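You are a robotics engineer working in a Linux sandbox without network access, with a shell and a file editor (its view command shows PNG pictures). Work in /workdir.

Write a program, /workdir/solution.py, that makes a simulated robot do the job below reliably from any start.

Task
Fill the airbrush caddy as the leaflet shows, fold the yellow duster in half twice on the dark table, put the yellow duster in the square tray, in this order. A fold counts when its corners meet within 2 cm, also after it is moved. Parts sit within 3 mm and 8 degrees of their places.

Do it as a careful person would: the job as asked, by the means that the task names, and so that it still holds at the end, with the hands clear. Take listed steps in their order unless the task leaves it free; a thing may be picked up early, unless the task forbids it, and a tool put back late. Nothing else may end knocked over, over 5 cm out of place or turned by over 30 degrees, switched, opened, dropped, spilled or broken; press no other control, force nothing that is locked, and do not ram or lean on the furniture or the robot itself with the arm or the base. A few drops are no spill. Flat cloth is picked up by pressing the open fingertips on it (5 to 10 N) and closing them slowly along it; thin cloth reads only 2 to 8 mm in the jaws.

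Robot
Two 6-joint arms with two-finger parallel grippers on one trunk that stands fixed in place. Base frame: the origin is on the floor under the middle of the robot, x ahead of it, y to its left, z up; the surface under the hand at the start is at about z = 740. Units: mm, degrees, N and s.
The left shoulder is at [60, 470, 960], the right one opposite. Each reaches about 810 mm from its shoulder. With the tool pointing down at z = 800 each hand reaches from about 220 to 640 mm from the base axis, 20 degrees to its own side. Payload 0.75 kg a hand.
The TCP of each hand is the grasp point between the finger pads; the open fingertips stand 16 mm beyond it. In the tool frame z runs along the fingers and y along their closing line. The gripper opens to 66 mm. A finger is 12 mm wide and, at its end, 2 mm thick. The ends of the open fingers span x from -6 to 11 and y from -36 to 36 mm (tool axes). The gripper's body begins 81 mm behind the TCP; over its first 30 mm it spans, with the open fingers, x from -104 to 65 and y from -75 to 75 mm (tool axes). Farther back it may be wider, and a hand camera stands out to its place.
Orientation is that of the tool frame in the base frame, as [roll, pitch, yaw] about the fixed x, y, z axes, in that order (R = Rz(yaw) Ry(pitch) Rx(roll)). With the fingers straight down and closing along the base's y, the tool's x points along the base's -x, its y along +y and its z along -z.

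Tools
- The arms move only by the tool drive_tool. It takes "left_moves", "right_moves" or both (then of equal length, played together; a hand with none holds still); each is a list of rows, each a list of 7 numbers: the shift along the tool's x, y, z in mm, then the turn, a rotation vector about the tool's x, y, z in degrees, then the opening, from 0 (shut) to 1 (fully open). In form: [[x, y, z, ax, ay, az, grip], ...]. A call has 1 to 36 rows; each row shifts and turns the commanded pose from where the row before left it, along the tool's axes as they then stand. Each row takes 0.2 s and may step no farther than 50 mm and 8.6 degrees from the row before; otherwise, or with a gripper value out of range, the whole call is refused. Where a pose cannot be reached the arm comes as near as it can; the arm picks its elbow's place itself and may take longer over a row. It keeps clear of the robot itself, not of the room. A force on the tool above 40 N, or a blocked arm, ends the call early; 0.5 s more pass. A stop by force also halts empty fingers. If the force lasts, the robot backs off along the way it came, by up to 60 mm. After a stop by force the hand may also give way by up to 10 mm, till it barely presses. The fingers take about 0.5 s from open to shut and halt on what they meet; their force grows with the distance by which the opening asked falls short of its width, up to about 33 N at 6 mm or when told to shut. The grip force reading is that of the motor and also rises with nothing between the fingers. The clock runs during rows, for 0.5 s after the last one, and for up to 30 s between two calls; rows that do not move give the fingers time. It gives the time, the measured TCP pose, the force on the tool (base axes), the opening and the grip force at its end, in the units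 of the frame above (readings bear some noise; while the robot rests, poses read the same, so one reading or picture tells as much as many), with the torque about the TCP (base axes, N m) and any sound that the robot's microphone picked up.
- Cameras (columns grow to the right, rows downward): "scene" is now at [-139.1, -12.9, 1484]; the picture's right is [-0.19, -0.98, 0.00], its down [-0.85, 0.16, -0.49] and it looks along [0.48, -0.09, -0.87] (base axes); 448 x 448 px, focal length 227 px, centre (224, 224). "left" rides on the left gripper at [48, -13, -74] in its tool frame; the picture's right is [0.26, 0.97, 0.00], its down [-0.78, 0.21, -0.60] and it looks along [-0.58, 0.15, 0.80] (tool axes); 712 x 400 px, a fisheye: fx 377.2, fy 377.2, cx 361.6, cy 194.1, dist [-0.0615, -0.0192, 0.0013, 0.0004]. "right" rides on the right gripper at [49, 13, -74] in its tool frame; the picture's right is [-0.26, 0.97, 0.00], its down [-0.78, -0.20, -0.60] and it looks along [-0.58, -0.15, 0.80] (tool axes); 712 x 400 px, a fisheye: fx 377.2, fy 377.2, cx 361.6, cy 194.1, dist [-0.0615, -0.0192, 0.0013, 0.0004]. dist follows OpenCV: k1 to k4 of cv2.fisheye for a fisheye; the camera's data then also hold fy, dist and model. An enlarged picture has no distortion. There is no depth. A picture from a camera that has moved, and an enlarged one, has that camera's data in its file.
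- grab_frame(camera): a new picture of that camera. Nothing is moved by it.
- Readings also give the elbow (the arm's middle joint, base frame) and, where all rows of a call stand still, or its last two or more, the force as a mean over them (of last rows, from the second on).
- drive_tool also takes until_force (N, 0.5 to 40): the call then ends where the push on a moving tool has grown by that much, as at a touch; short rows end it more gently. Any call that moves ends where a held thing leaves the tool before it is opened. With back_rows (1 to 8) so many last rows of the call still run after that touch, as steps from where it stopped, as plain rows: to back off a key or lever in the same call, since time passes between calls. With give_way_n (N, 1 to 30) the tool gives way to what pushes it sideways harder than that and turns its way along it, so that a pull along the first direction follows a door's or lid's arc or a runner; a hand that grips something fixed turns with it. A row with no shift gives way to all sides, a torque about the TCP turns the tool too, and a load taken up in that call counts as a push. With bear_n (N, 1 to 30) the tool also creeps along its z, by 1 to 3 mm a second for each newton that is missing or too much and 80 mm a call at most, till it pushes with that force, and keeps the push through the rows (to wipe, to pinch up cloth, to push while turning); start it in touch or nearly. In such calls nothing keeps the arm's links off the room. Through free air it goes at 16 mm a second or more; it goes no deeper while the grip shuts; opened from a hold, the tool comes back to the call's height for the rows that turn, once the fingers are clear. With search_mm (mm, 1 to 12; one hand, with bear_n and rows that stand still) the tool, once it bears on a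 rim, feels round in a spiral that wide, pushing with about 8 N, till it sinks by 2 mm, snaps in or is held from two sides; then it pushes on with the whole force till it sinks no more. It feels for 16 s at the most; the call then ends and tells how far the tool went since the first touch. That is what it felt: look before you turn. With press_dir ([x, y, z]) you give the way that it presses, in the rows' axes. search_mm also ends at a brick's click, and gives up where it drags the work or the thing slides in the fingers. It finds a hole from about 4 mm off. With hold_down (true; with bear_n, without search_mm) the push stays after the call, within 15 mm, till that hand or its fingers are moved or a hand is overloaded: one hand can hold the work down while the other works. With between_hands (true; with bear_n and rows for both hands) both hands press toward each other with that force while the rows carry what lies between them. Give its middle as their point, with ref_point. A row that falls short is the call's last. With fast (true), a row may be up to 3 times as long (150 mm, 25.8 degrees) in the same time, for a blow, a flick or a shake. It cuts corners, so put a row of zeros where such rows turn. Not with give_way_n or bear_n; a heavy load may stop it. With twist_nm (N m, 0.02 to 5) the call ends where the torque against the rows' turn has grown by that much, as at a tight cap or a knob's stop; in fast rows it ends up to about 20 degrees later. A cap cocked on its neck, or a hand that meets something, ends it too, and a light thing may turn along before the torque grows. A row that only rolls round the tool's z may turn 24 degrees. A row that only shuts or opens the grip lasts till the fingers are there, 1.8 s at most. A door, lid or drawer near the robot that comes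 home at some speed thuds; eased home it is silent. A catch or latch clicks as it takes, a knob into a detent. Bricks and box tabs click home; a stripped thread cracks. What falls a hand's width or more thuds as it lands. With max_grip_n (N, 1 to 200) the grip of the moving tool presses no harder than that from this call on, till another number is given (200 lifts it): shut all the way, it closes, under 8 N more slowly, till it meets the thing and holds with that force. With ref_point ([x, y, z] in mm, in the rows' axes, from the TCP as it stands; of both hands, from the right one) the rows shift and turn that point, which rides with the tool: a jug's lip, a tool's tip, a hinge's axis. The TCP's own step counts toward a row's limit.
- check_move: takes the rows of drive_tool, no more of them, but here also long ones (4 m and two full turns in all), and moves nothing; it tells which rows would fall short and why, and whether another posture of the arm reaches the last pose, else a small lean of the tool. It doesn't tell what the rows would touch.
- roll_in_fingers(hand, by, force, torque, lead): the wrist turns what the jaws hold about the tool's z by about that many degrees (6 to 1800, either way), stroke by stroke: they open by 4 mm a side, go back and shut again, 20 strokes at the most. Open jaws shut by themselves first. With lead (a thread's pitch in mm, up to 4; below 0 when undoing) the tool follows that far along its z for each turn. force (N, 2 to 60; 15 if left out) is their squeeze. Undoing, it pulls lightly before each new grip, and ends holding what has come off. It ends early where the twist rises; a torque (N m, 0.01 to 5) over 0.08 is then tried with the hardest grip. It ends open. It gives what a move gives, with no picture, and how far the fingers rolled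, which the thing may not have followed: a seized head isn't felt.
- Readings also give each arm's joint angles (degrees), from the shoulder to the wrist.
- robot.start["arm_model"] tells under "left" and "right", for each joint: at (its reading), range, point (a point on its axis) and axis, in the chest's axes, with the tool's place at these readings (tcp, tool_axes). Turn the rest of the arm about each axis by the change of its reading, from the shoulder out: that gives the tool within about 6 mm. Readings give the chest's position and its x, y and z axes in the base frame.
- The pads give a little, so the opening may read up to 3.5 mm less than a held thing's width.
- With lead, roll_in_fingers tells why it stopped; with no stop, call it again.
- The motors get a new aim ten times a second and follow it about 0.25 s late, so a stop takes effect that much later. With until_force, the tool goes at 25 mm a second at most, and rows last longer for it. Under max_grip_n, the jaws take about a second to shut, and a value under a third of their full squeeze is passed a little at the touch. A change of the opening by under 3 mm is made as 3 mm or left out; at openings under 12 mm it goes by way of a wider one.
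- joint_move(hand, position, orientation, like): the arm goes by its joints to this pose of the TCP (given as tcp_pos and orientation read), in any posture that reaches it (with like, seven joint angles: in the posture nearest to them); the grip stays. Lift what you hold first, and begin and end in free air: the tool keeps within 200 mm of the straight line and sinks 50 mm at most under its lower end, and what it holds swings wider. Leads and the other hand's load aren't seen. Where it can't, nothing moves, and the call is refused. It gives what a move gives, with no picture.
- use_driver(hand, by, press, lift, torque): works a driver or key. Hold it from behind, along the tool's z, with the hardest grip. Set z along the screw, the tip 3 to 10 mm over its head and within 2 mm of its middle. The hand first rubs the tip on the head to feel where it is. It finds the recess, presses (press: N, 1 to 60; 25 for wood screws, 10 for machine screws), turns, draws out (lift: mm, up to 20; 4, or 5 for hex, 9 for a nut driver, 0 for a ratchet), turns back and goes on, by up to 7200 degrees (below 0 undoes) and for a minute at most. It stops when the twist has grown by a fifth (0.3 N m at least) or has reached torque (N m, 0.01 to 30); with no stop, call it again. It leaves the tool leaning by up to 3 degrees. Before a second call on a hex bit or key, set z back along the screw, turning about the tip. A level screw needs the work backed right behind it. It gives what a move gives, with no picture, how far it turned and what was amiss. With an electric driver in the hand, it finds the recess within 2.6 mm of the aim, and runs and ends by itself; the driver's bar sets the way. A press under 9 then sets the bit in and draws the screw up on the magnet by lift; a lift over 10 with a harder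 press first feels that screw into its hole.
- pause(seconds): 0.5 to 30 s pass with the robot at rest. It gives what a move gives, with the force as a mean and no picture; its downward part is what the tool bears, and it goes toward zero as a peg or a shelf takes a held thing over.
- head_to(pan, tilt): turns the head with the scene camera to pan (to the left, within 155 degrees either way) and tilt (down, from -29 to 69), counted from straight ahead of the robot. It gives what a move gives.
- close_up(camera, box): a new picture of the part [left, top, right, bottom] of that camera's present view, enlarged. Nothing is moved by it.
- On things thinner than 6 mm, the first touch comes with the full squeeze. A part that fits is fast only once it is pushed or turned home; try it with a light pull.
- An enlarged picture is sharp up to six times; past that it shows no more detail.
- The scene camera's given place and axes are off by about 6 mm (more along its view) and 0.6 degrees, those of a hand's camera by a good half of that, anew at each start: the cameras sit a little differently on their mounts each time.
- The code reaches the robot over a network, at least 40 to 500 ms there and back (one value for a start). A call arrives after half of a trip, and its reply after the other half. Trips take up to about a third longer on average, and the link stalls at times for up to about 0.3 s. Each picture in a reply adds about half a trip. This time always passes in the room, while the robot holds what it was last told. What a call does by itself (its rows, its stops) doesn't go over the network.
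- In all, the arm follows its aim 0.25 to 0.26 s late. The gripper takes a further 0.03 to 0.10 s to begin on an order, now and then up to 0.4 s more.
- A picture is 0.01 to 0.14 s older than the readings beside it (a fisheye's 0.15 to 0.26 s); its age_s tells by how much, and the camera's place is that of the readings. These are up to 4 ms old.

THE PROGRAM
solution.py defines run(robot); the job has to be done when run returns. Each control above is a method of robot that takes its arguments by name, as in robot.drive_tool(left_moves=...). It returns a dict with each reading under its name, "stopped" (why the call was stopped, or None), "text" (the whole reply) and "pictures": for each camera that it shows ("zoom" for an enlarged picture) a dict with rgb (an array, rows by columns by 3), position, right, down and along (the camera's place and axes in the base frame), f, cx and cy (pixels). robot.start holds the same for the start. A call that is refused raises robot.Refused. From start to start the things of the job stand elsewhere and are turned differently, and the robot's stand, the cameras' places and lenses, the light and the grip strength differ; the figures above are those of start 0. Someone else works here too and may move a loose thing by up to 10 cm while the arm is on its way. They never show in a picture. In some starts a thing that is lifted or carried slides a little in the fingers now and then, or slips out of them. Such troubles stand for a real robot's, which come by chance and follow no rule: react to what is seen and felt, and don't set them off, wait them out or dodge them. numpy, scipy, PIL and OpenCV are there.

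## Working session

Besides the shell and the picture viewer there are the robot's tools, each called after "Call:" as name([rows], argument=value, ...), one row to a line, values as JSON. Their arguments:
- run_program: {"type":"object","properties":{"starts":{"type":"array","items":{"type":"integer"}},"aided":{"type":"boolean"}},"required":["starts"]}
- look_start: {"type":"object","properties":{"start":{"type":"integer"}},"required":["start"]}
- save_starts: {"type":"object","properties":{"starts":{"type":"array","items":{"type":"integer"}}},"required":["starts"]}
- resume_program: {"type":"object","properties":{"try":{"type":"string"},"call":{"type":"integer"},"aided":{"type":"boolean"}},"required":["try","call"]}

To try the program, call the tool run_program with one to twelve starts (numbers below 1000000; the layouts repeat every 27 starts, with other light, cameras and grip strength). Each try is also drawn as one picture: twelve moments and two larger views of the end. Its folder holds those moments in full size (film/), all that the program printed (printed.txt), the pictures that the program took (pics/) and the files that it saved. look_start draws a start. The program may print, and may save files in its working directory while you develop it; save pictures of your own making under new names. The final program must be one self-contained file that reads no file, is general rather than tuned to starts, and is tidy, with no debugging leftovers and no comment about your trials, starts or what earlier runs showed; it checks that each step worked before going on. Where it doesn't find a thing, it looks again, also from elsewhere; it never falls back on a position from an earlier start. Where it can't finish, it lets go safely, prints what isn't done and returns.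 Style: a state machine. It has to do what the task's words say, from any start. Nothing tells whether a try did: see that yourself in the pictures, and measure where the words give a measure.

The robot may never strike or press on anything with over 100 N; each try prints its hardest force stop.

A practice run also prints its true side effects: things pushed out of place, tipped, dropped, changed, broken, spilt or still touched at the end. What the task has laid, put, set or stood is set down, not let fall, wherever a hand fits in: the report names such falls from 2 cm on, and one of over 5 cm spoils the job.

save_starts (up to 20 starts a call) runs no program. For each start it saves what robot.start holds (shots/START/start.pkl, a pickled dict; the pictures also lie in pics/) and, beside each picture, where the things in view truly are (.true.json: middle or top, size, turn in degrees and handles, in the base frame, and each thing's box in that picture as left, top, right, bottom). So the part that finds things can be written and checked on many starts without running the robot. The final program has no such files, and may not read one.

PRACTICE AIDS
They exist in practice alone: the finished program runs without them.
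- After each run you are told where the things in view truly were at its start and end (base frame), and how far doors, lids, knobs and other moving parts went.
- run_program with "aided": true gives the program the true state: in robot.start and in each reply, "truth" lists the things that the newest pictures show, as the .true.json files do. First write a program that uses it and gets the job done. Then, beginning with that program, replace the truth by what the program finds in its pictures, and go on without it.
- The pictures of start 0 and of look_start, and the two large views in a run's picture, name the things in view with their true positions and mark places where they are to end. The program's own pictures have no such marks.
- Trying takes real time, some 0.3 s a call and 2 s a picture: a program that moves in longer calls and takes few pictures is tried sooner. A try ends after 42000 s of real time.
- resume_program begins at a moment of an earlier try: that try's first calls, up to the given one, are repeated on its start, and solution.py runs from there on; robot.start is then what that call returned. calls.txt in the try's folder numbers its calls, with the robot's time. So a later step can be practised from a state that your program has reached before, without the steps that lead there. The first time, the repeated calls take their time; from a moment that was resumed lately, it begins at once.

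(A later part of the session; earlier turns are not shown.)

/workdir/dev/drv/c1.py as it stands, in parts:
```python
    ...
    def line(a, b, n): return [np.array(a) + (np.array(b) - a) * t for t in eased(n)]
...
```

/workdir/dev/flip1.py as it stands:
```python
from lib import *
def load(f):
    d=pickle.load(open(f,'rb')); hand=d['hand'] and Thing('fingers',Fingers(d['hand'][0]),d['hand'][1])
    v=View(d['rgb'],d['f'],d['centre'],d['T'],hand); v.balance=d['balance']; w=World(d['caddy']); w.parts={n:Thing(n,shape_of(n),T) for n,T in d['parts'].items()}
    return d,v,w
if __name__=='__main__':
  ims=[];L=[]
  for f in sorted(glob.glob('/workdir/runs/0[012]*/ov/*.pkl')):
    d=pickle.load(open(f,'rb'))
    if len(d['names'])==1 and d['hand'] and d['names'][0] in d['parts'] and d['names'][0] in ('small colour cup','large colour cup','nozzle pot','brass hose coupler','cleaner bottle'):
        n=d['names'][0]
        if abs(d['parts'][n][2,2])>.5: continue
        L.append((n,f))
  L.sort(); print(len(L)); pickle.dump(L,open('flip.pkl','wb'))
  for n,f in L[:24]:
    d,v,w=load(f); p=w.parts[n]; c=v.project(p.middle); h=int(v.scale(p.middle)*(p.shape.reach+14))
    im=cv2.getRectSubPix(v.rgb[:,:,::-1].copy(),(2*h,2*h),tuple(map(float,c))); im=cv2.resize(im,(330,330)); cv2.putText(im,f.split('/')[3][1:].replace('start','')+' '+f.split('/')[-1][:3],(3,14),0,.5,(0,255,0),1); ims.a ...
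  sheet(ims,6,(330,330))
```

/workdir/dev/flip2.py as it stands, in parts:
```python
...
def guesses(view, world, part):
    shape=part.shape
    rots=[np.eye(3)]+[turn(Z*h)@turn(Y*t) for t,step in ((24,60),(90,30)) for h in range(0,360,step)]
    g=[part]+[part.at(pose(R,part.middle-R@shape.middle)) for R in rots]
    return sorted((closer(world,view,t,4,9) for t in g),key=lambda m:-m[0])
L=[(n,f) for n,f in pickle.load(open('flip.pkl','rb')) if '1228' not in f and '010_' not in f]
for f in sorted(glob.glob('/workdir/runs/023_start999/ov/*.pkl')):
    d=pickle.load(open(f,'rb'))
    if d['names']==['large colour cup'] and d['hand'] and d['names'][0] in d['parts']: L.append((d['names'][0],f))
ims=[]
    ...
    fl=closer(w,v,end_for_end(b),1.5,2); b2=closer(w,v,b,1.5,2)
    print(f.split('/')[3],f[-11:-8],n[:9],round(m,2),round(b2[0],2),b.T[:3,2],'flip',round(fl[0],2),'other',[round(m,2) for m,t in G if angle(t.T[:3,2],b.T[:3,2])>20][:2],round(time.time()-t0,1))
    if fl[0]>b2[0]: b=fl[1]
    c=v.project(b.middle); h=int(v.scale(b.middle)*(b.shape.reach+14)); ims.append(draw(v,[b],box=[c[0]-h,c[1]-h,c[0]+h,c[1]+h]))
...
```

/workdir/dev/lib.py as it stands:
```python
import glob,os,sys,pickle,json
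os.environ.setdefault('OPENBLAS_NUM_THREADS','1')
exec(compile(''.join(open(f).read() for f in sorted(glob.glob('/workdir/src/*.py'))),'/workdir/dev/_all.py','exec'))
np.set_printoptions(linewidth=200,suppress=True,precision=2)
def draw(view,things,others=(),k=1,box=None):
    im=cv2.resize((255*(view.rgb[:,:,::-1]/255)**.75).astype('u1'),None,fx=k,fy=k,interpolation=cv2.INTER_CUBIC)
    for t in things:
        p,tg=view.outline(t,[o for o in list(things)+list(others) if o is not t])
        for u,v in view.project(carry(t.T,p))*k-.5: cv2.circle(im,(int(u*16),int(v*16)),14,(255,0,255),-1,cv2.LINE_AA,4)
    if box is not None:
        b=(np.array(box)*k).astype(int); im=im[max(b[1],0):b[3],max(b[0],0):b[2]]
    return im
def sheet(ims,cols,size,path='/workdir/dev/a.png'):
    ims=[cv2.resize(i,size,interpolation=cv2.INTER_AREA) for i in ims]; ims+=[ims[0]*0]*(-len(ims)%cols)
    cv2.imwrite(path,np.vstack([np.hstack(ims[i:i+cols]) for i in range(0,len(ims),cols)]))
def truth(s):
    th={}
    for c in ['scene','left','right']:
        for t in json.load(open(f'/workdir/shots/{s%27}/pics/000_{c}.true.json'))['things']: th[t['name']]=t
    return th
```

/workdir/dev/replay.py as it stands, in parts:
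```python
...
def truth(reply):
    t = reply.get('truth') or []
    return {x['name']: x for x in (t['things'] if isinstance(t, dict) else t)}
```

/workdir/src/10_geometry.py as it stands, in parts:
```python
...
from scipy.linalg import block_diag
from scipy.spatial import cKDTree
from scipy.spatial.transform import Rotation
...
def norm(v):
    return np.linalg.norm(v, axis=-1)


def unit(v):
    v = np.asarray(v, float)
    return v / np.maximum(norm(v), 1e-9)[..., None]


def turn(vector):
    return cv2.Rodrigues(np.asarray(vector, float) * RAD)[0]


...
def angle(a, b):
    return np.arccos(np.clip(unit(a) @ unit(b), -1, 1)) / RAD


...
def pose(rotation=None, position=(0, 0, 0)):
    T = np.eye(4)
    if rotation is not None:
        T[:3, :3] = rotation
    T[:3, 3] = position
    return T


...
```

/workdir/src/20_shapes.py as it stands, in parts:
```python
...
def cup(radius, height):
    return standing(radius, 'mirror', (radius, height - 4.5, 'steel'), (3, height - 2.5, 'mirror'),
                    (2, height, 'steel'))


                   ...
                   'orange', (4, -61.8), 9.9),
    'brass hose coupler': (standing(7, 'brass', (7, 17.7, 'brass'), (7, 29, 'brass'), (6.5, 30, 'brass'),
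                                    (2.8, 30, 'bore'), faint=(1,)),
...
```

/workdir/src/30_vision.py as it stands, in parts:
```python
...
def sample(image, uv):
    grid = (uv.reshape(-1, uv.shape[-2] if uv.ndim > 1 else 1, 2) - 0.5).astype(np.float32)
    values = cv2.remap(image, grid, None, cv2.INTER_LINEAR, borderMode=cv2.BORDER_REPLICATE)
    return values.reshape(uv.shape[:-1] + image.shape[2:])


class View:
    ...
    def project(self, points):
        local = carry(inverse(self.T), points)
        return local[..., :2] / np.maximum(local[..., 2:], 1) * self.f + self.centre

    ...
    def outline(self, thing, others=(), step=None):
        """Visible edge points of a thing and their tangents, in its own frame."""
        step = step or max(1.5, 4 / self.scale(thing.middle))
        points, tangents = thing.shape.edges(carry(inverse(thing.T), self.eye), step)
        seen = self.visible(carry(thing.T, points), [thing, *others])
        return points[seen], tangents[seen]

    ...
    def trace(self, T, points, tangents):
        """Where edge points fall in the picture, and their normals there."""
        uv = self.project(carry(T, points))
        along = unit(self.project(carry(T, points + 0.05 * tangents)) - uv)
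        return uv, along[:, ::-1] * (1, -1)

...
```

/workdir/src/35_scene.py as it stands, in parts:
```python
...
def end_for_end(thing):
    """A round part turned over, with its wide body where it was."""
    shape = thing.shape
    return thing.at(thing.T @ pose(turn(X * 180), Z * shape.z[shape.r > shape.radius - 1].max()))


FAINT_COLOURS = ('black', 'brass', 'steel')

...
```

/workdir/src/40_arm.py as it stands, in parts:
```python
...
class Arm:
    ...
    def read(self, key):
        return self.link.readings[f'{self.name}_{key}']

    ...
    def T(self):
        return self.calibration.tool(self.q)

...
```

View /workdir/dev/a.png

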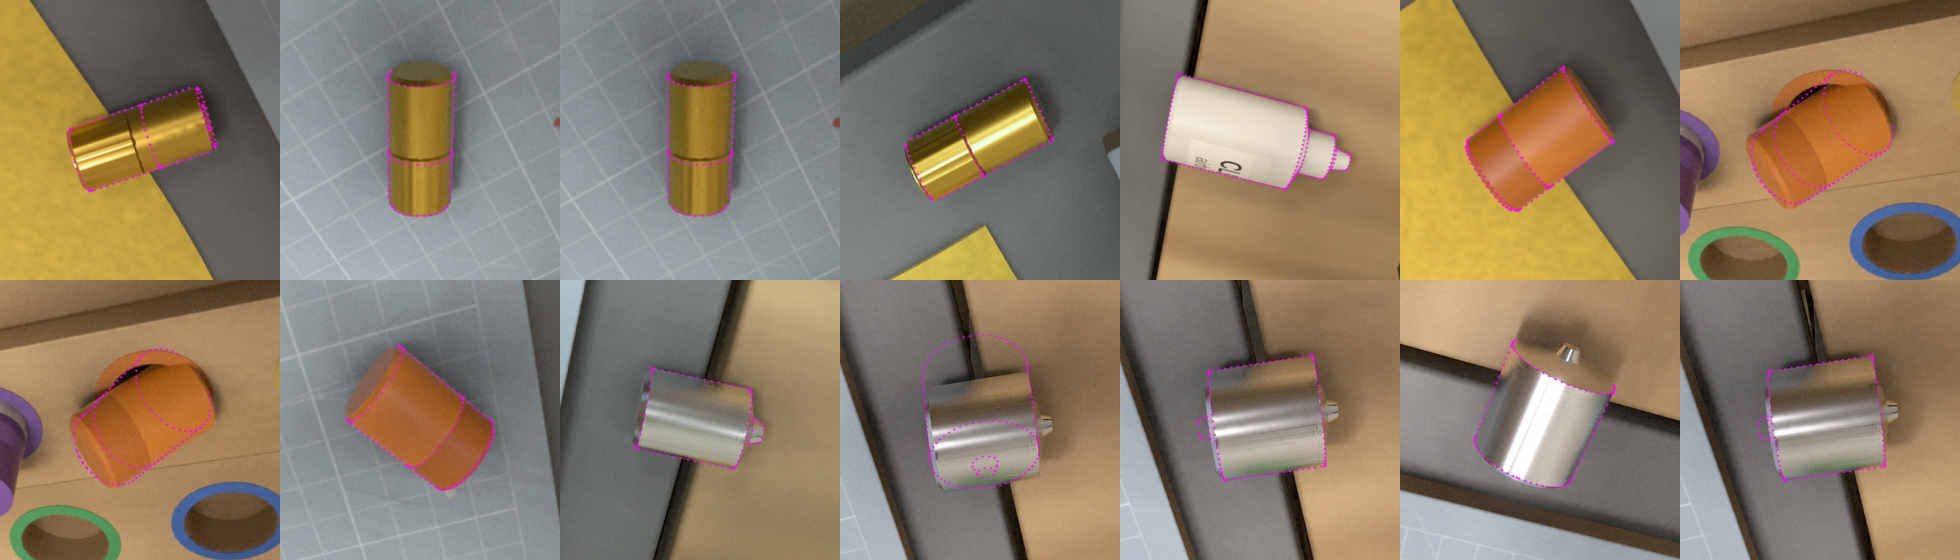

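```bash
cd /workdir/dev; cat > flip3.py <<'E'
from flip1 import *
exec(open('flip2.py').read().split('L=[')[0])
ims=[]
for n,f in [('large colour cup','023_start999/ov/111'),('small colour cup','023_start1259/ov/108'),('brass hose coupler','023_start1259/ov/246'),('nozzle pot','023_start1055/ov/126')]:
    d,v,w=load(glob.glob('/workdir/runs/'+f+'*.pkl')[0]); m,b=guesses(v,w,w.parts[n])[0]
    ax=b.T[:3,2]; sight=unit(b.middle-v.eye); side=unit(np.cross(ax,sight)); k=11
    a,s=np.meshgrid(np.arange(-8,37,1/k),np.arange(-17,17,1/k)); im=sample(v.rgb,v.project(b.T[:3,3]+a[...,None]*ax+s[...,None]*side))[:,:,::-1].copy()
    im=(255*(im/255)**.7).astype('u1')
    for z in range(-5,37,5): cv2.line(im,((z+8)*k,0),((z+8)*k,10),(0,0,255),1); cv2.putText(im,str(z),((z+8)*k-6,22),0,.4,(0,0,255),1); cv2.line(im,((z+8)*k,17*k-3),((z+8)*k,17*k+3),(0,0,255),1)
    for r in range(-15,16,5): cv2.line(im,(0,(r+17)*k),(10,(r+17)*k),(0,0,255),1)
    print(n,angle(ax,sight)); ims.append(im)
cv2.imwrite('a.png',np.hstack(ims))
print({k:(t.get('size'),t.get('middle') or t.get('centre')) for k,t in truth(4).items() if 'cup' in k})
E
python flip3.py
```

```text
large colour cup 89.16270527536327
small colour cup 83.44282104158617
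brass hose coupler 88.70708974734254
nozzle pot 82.31711292976418
{'large colour cup': ([26.0, 26.0, 30.0], [412.0, 200.0, 765.0]), 'small colour cup': ([17.0, 17.0, 27.0], [266.0, 77.0, 753.0])}
```

View /workdir/dev/a.png

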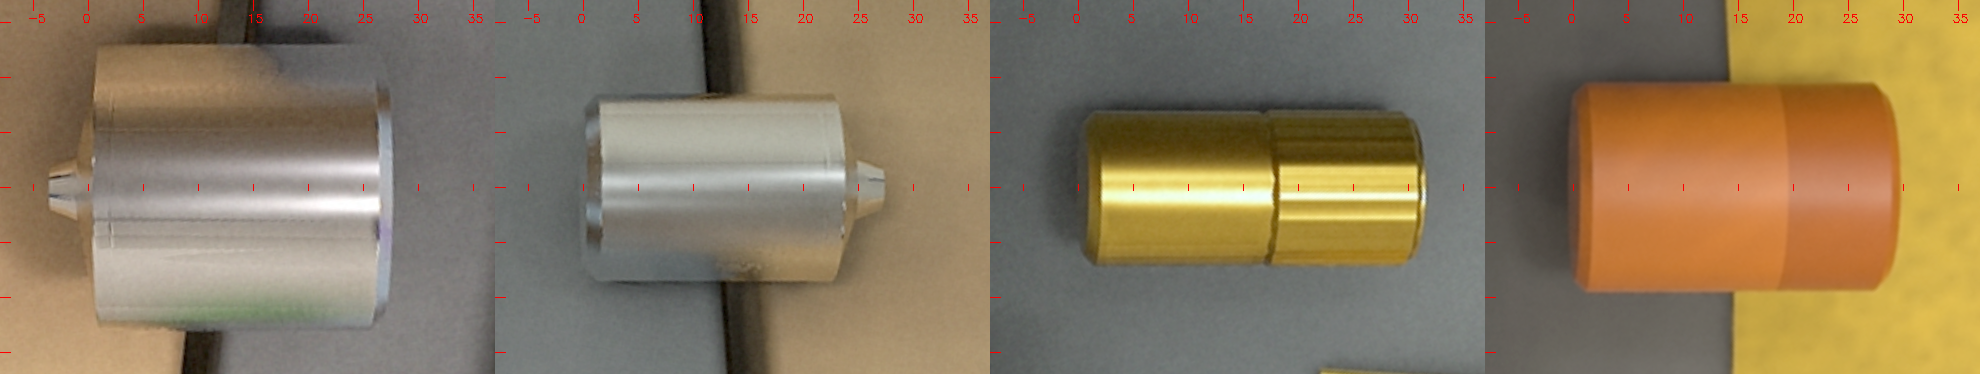

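```bash
cd /workdir; python - <<'E'
p='src/20_shapes.py'; s=open(p).read()
s=s.replace("(7, 17.7, 'brass')","(7, 16.8, 'brass')")
s=s.replace("(3, height - 2.5, 'mirror'),\n                    (2, height, 'steel'))","(2.9, height - 2.8, 'mirror'),\n                    (1.7, height, 'steel'))")
open(p,'w').write(s)
p='src/35_scene.py'; s=open(p).read()
s=s.replace("""    shape = thing.shape
    return thing.at(thing.T @ pose(turn(X * 180), Z * shape.z[shape.r > shape.radius - 1].max()))
""","""    body = thing.shape.z[thing.shape.r > thing.shape.radius - 0.1]
    return thing.at(thing.T @ pose(turn(X * 180), Z * (body.min() + body.max())))


def right_way_up(view, thing, others=()):
    \"\"\"How much better than end for end a round part fits a view, by the edges in which the two differ.\"\"\"
    traces = [view.trace(each.T, *view.outline(each, others, 0.5)) for each in (thing, end_for_end(thing))]
    scale, strengths = view.scale(thing.middle), []
    if min(len(uv) for uv, _ in traces) < 10:
        return 0.0
    for (uv, normals), (rival, _) in zip(traces, traces[::-1]):
        own = cKDTree(rival).query(uv)[0] > 1.7 * scale
        if own.sum() < 4:
            return 0.0
        uv, normals = uv[own], normals[own]
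        way, side = normals * 0.25 * scale, normals[:, ::-1] * (0.25 * scale, -0.25 * scale)
        slopes = [norm(sample(view.sharp, at + way) - sample(view.sharp, at - way))
                  - norm(sample(view.sharp, at + side) - sample(view.sharp, at - side))
                  for at in uv + np.arange(-3, 4)[:, None, None] * way]
        slope = np.maximum(np.max(slopes, 0), 0)
        strengths.append(np.mean(slope / (slope + 0.06)))
    return strengths[0] - strengths[1]
""")
open(p,'w').write(s)
E
cd dev; sed -i "s/'flip',round(fl\[0\],2),/'flip',round(fl[0],2),'UP',round(right_way_up(v,b2[1]),2),round(right_way_up(v,fl[1]),2),/; s/if fl\[0\]>b2\[0\]: b=fl\[1\]/b=fl[1] if right_way_up(v,fl[1])>right_way_up(v,b2[1]) else b2[1]/; s/\[round(m,2) for/[float(round(m,2)) for/" flip2.py; python flip2.py
```

```text
023_start1027 207 brass hos 1.06 1.06 [0.17 0.99 0.03] flip 1.06 UP -0.13 0.75 other [1.05, 1.04] 1.5
023_start1083 303 brass hos 1.37 1.37 [ 0.87 -0.49  0.02] flip 1.2 UP 0.36 -0.37 other [1.24, 1.2] 1.6
023_start1083 314 brass hos 1.37 1.37 [ 0.87 -0.49  0.01] flip 1.22 UP 0.31 -0.29 other [1.24, 1.23] 1.6
023_start1259 246 brass hos 1.13 1.1 [-0.04 -1.    0.01] flip 1.06 UP 0.17 -0.63 other [1.06, 1.0] 1.5
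023_start1055 201 cleaner b 1.32 1.26 [ 0.01  1.   -0.01] flip 0.96 UP 0.68 -0.67 other [0.95, 0.68] 4.1
023_start1055 126 nozzle po 1.29 1.29 [ 0.1  -0.99  0.08] flip 1.23 UP 0.01 -0.02 other [1.22, 1.14] 1.9
023_start1083 177 nozzle po 0.92 0.87 [ 0.58 -0.79 -0.17] flip 0.85 UP -0.18 0.07 other [0.9, 0.83] 2.3
023_start1083 188 nozzle po 0.86 0.86 [ 0.66 -0.73 -0.17] flip 0.8 UP -0.01 0.01 other [0.83, 0.81] 2.4
023_start1083 218 nozzle po 1.27 1.27 [ 0.81  0.58 -0.03] flip 1.24 UP -0.02 0.05 other [1.25, 1.24] 2.0
023_start1259 108 small col 1.02 1.02 [-0.03  1.   -0.  ] flip 0.88 UP 0.34 -0.33 other [0.9, 0.86] 1.4
023_start999 098 large col 0.86 0.83 [ 0.52 -0.05  0.85] flip 0.64 UP 0.0 0.0 other [0.81, 0.76] 2.0
023_start999 111 large col 0.82 0.84 [-0.08 -1.    0.04] flip 0.76 UP -0.37 0.5 other [0.8, 0.76] 2.0
023_start999 113 large col 1.03 1.03 [-0.1  -0.99  0.  ] flip 0.84 UP 0.0 0.0 other [0.68, 0.67] 1.9
023_start999 126 large col 0.83 0.82 [-0.1  -0.99  0.  ] flip 0.77 UP -0.56 0.55 other [0.81, 0.8] 1.9
```

View /workdir/dev/a.png

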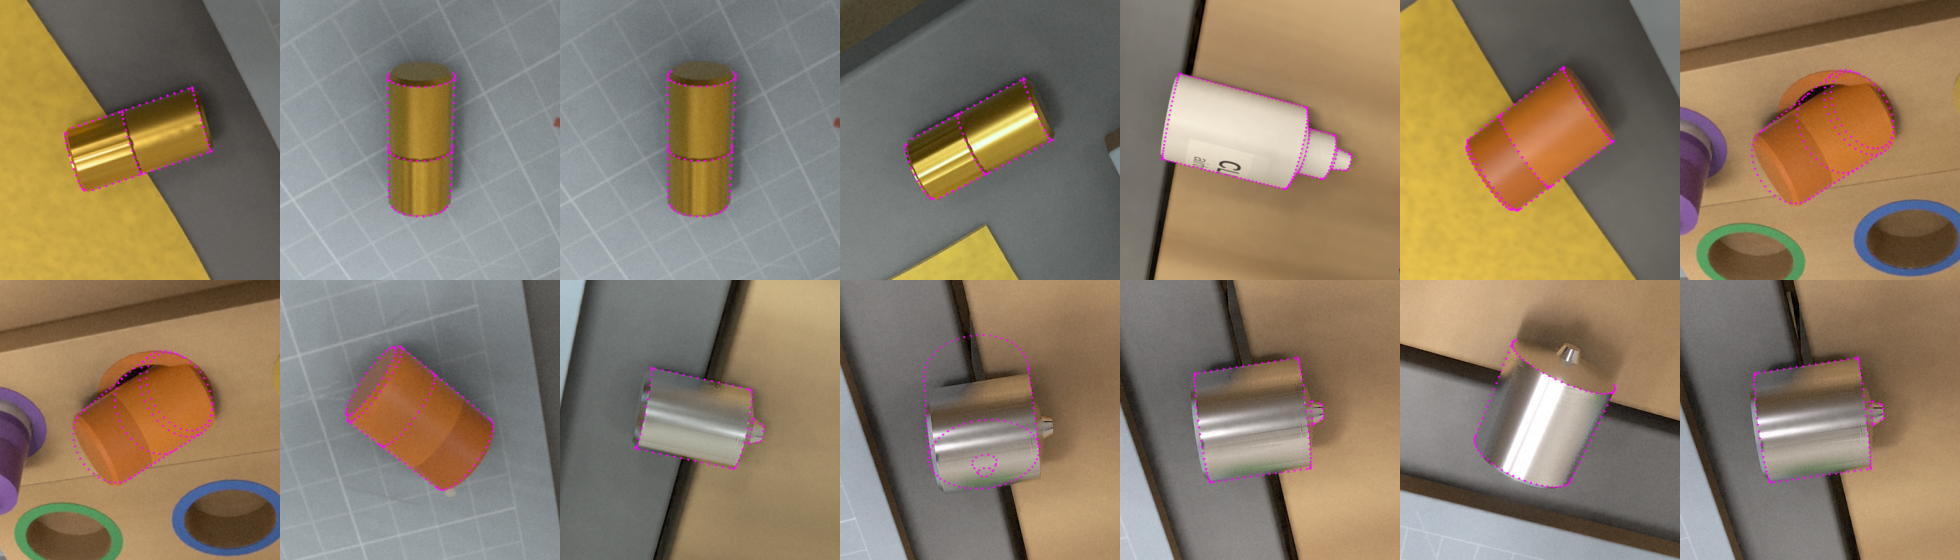

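```bash
cd /workdir; python - <<'E'
p='src/35_scene.py'; s=open(p).read()
a=s.index("    scale, strengths = view.scale(thing.middle), []"); b=s.index("FAINT_COLOURS = (")
s=s[:a]+"""    scale, strengths = view.scale(thing.middle), []
    if min(len(uv) for uv, _ in traces) < 10:
        return 0.0
    for (uv, normals), (rival, _) in zip(traces, traces[::-1]):
        own = cKDTree(rival).query(uv)[0] > 1.7 * scale
        if own.sum() < 4:
            strengths.append(0.35)
            continue
        across = sample(view.sharp, uv[own] + np.arange(-5, 6)[:, None, None] * normals[own] * scale / 4)
        steps = uniform_filter1d(across[4:] - across[:-4], 1 + own.sum() // 4, axis=1)
        slope = norm(steps).max(0)
        strengths.append(np.mean(slope ** 2 / (slope ** 2 + 0.05 ** 2)))
    return strengths[0] - strengths[1]


"""+s[b:]
open(p,'w').write(s)
p='src/10_geometry.py'; s=open(p).read()
s=s.replace("from scipy.spatial import cKDTree","from scipy.ndimage import uniform_filter1d\nfrom scipy.spatial import cKDTree")
open(p,'w').write(s)
E
cd dev; python flip2.py | cut -c1-100
```

```text
023_start1027 207 brass hos 1.06 1.06 [0.17 0.99 0.03] flip 1.06 UP -0.2 0.72 other [1.05, 1.04] 1.4
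023_start1083 303 brass hos 1.37 1.37 [ 0.87 -0.49  0.02] flip 1.2 UP 0.21 -0.21 other [1.24, 1.2] 1
023_start1083 314 brass hos 1.37 1.37 [ 0.87 -0.49  0.01] flip 1.22 UP 0.2 -0.16 other [1.24, 1.23] 
023_start1259 246 brass hos 1.13 1.1 [-0.04 -1.    0.01] flip 1.06 UP 0.17 -0.56 other [1.06, 1.0] 1
023_start1055 201 cleaner b 1.32 1.26 [ 0.01  1.   -0.01] flip 0.96 UP 0.77 -0.64 other [0.95, 0.68]
023_start1055 126 nozzle po 1.29 1.29 [ 0.1  -0.99  0.08] flip 1.23 UP 0.26 -0.26 other [1.22, 1.14]
023_start1083 177 nozzle po 0.92 0.87 [ 0.58 -0.79 -0.17] flip 0.85 UP -0.43 0.1 other [0.9, 0.83] 1
023_start1083 188 nozzle po 0.86 0.86 [ 0.66 -0.73 -0.17] flip 0.8 UP 0.06 -0.11 other [0.83, 0.81] 
023_start1083 218 nozzle po 1.27 1.27 [ 0.81  0.58 -0.03] flip 1.24 UP 0.22 -0.2 other [1.25, 1.24] 
023_start1259 108 small col 1.02 1.02 [-0.03  1.   -0.  ] flip 0.88 UP 0.49 -0.49 other [0.9, 0.86] 
023_start999 098 large col 0.86 0.83 [ 0.52 -0.05  0.85] flip 0.64 UP 0.3 -0.24 other [0.81, 0.76] 1
023_start999 111 large col 0.82 0.84 [-0.08 -1.    0.04] flip 0.76 UP -0.66 0.78 other [0.8, 0.76] 1
023_start999 113 large col 1.03 1.03 [-0.1  -0.99  0.  ] flip 0.84 UP -0.55 0.55 other [0.68, 0.67] 
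023_start999 126 large col 0.83 0.82 [-0.1  -0.99  0.  ] flip 0.77 UP -0.56 0.66 other [0.81, 0.8] 1
```

```bash
cd /workdir; grep -h "review " runs/023_*/notes.txt | grep -v STATE | sed 's/\[[0-9]* [0-9]*s\] review //' | python -c "
import sys,re,collections
d=collections.defaultdict(list)
for l in sys.stdin:
    m=re.match(r'([a-z ]+) ([-\d.]+)',l); d[m[1]].append(float(m[2]))
for k,v in d.items(): print(k,sorted(v))"; grep -h "  seated" runs/023_*/notes.txt | cut -c1-90 | head -14; grep -h RESULT runs/023_*/notes.txt | python -c "
import sys,re
v=[tuple(map(float,re.findall(r'[\d.]+',l.split('[')[2]))) for l in sys.stdin]
import numpy as np; v=np.array([x for x in v if x[0]<8]); print(len(v),np.percentile(v,[50,90,97],axis=0))"; grep -h TROUBLE runs/023_*/notes.txt | cut -d' ' -f4-11 | sed -E 's/(moisture trap|small colour cup|large colour cup|needle oil bottle|nozzle pot|brass hose coupler|cleaner bottle|[a-z]+ paint bottle)/P/' | cut -c1-38| sort | uniq -c | sort -rn | head -14
```

```text
airbrush [0.89, 1.0, 1.02, 1.03, 1.08, 1.12, 1.13, 1.13, 1.15]
moisture trap [1.1, 1.2, 1.21, 1.23, 1.24, 1.26, 1.26, 1.27, 1.28, 1.29]
small colour cup [0.75, 0.76, 0.81, 0.85, 0.85, 0.86, 0.92, 0.96, 1.01]
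needle oil bottle [0.96, 0.98, 1.01, 1.06, 1.07, 1.13, 1.13, 1.14, 1.15, 1.16]
nozzle pot [1.13, 1.16, 1.16, 1.17, 1.18, 1.18, 1.19, 1.2, 1.25]
brass hose coupler [0.7, 0.8, 0.81, 0.83, 0.84, 0.85, 0.87, 0.9, 0.92]
cleaner bottle [0.8, 0.99, 1.02, 1.15, 1.17, 1.19, 1.22, 1.23, 1.24, 1.25]
green paint bottle [1.16, 1.17, 1.17, 1.22, 1.24, 1.26, 1.3, 1.31]
blue paint bottle [0.99, 1.18, 1.19, 1.2, 1.22, 1.22, 1.24, 1.26, 1.26]
yellow paint bottle [1.0, 1.06, 1.2, 1.23, 1.24, 1.24, 1.27]
large colour cup [0.59, 0.8, 0.82, 0.82, 0.83, 0.85, 0.86, 0.9, 0.92]
red paint bottle [1.18, 1.18, 1.23, 1.24, 1.26, 1.28, 1.3]
[163 349s]   seated nozzle pot 0.31 [0.85 1.  ]
[165 354s]   seated nozzle pot 0.57 [0.45 1.18]
[167 360s]   seated nozzle pot None None
[293 504s]   seated blue paint bottle 1.33 [1.1  0.77]
117 [[0.81   0.51  ]
 [1.39   1.254 ]
 [1.9632 1.7768]]
      9 free_duster the move was stopped: a po
      8 fill the P is not where
      6 fill the P is not where it
      5 free_hands the P is not seen
      5 free_hands no place to put the P
      5 finish the move was stopped: a pose wa
      5 fill no way to take the airbrush
      2 free_hands the P is not where
      2 fill the move was stopped: stopped in 
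      2 fill the fingers do not get round the
      2 fill the P does not go
      2 fill no way to take the brass hose
      1 fold_once the move was stopped: a pose
      1 fold_once the duster is not in the fin
```

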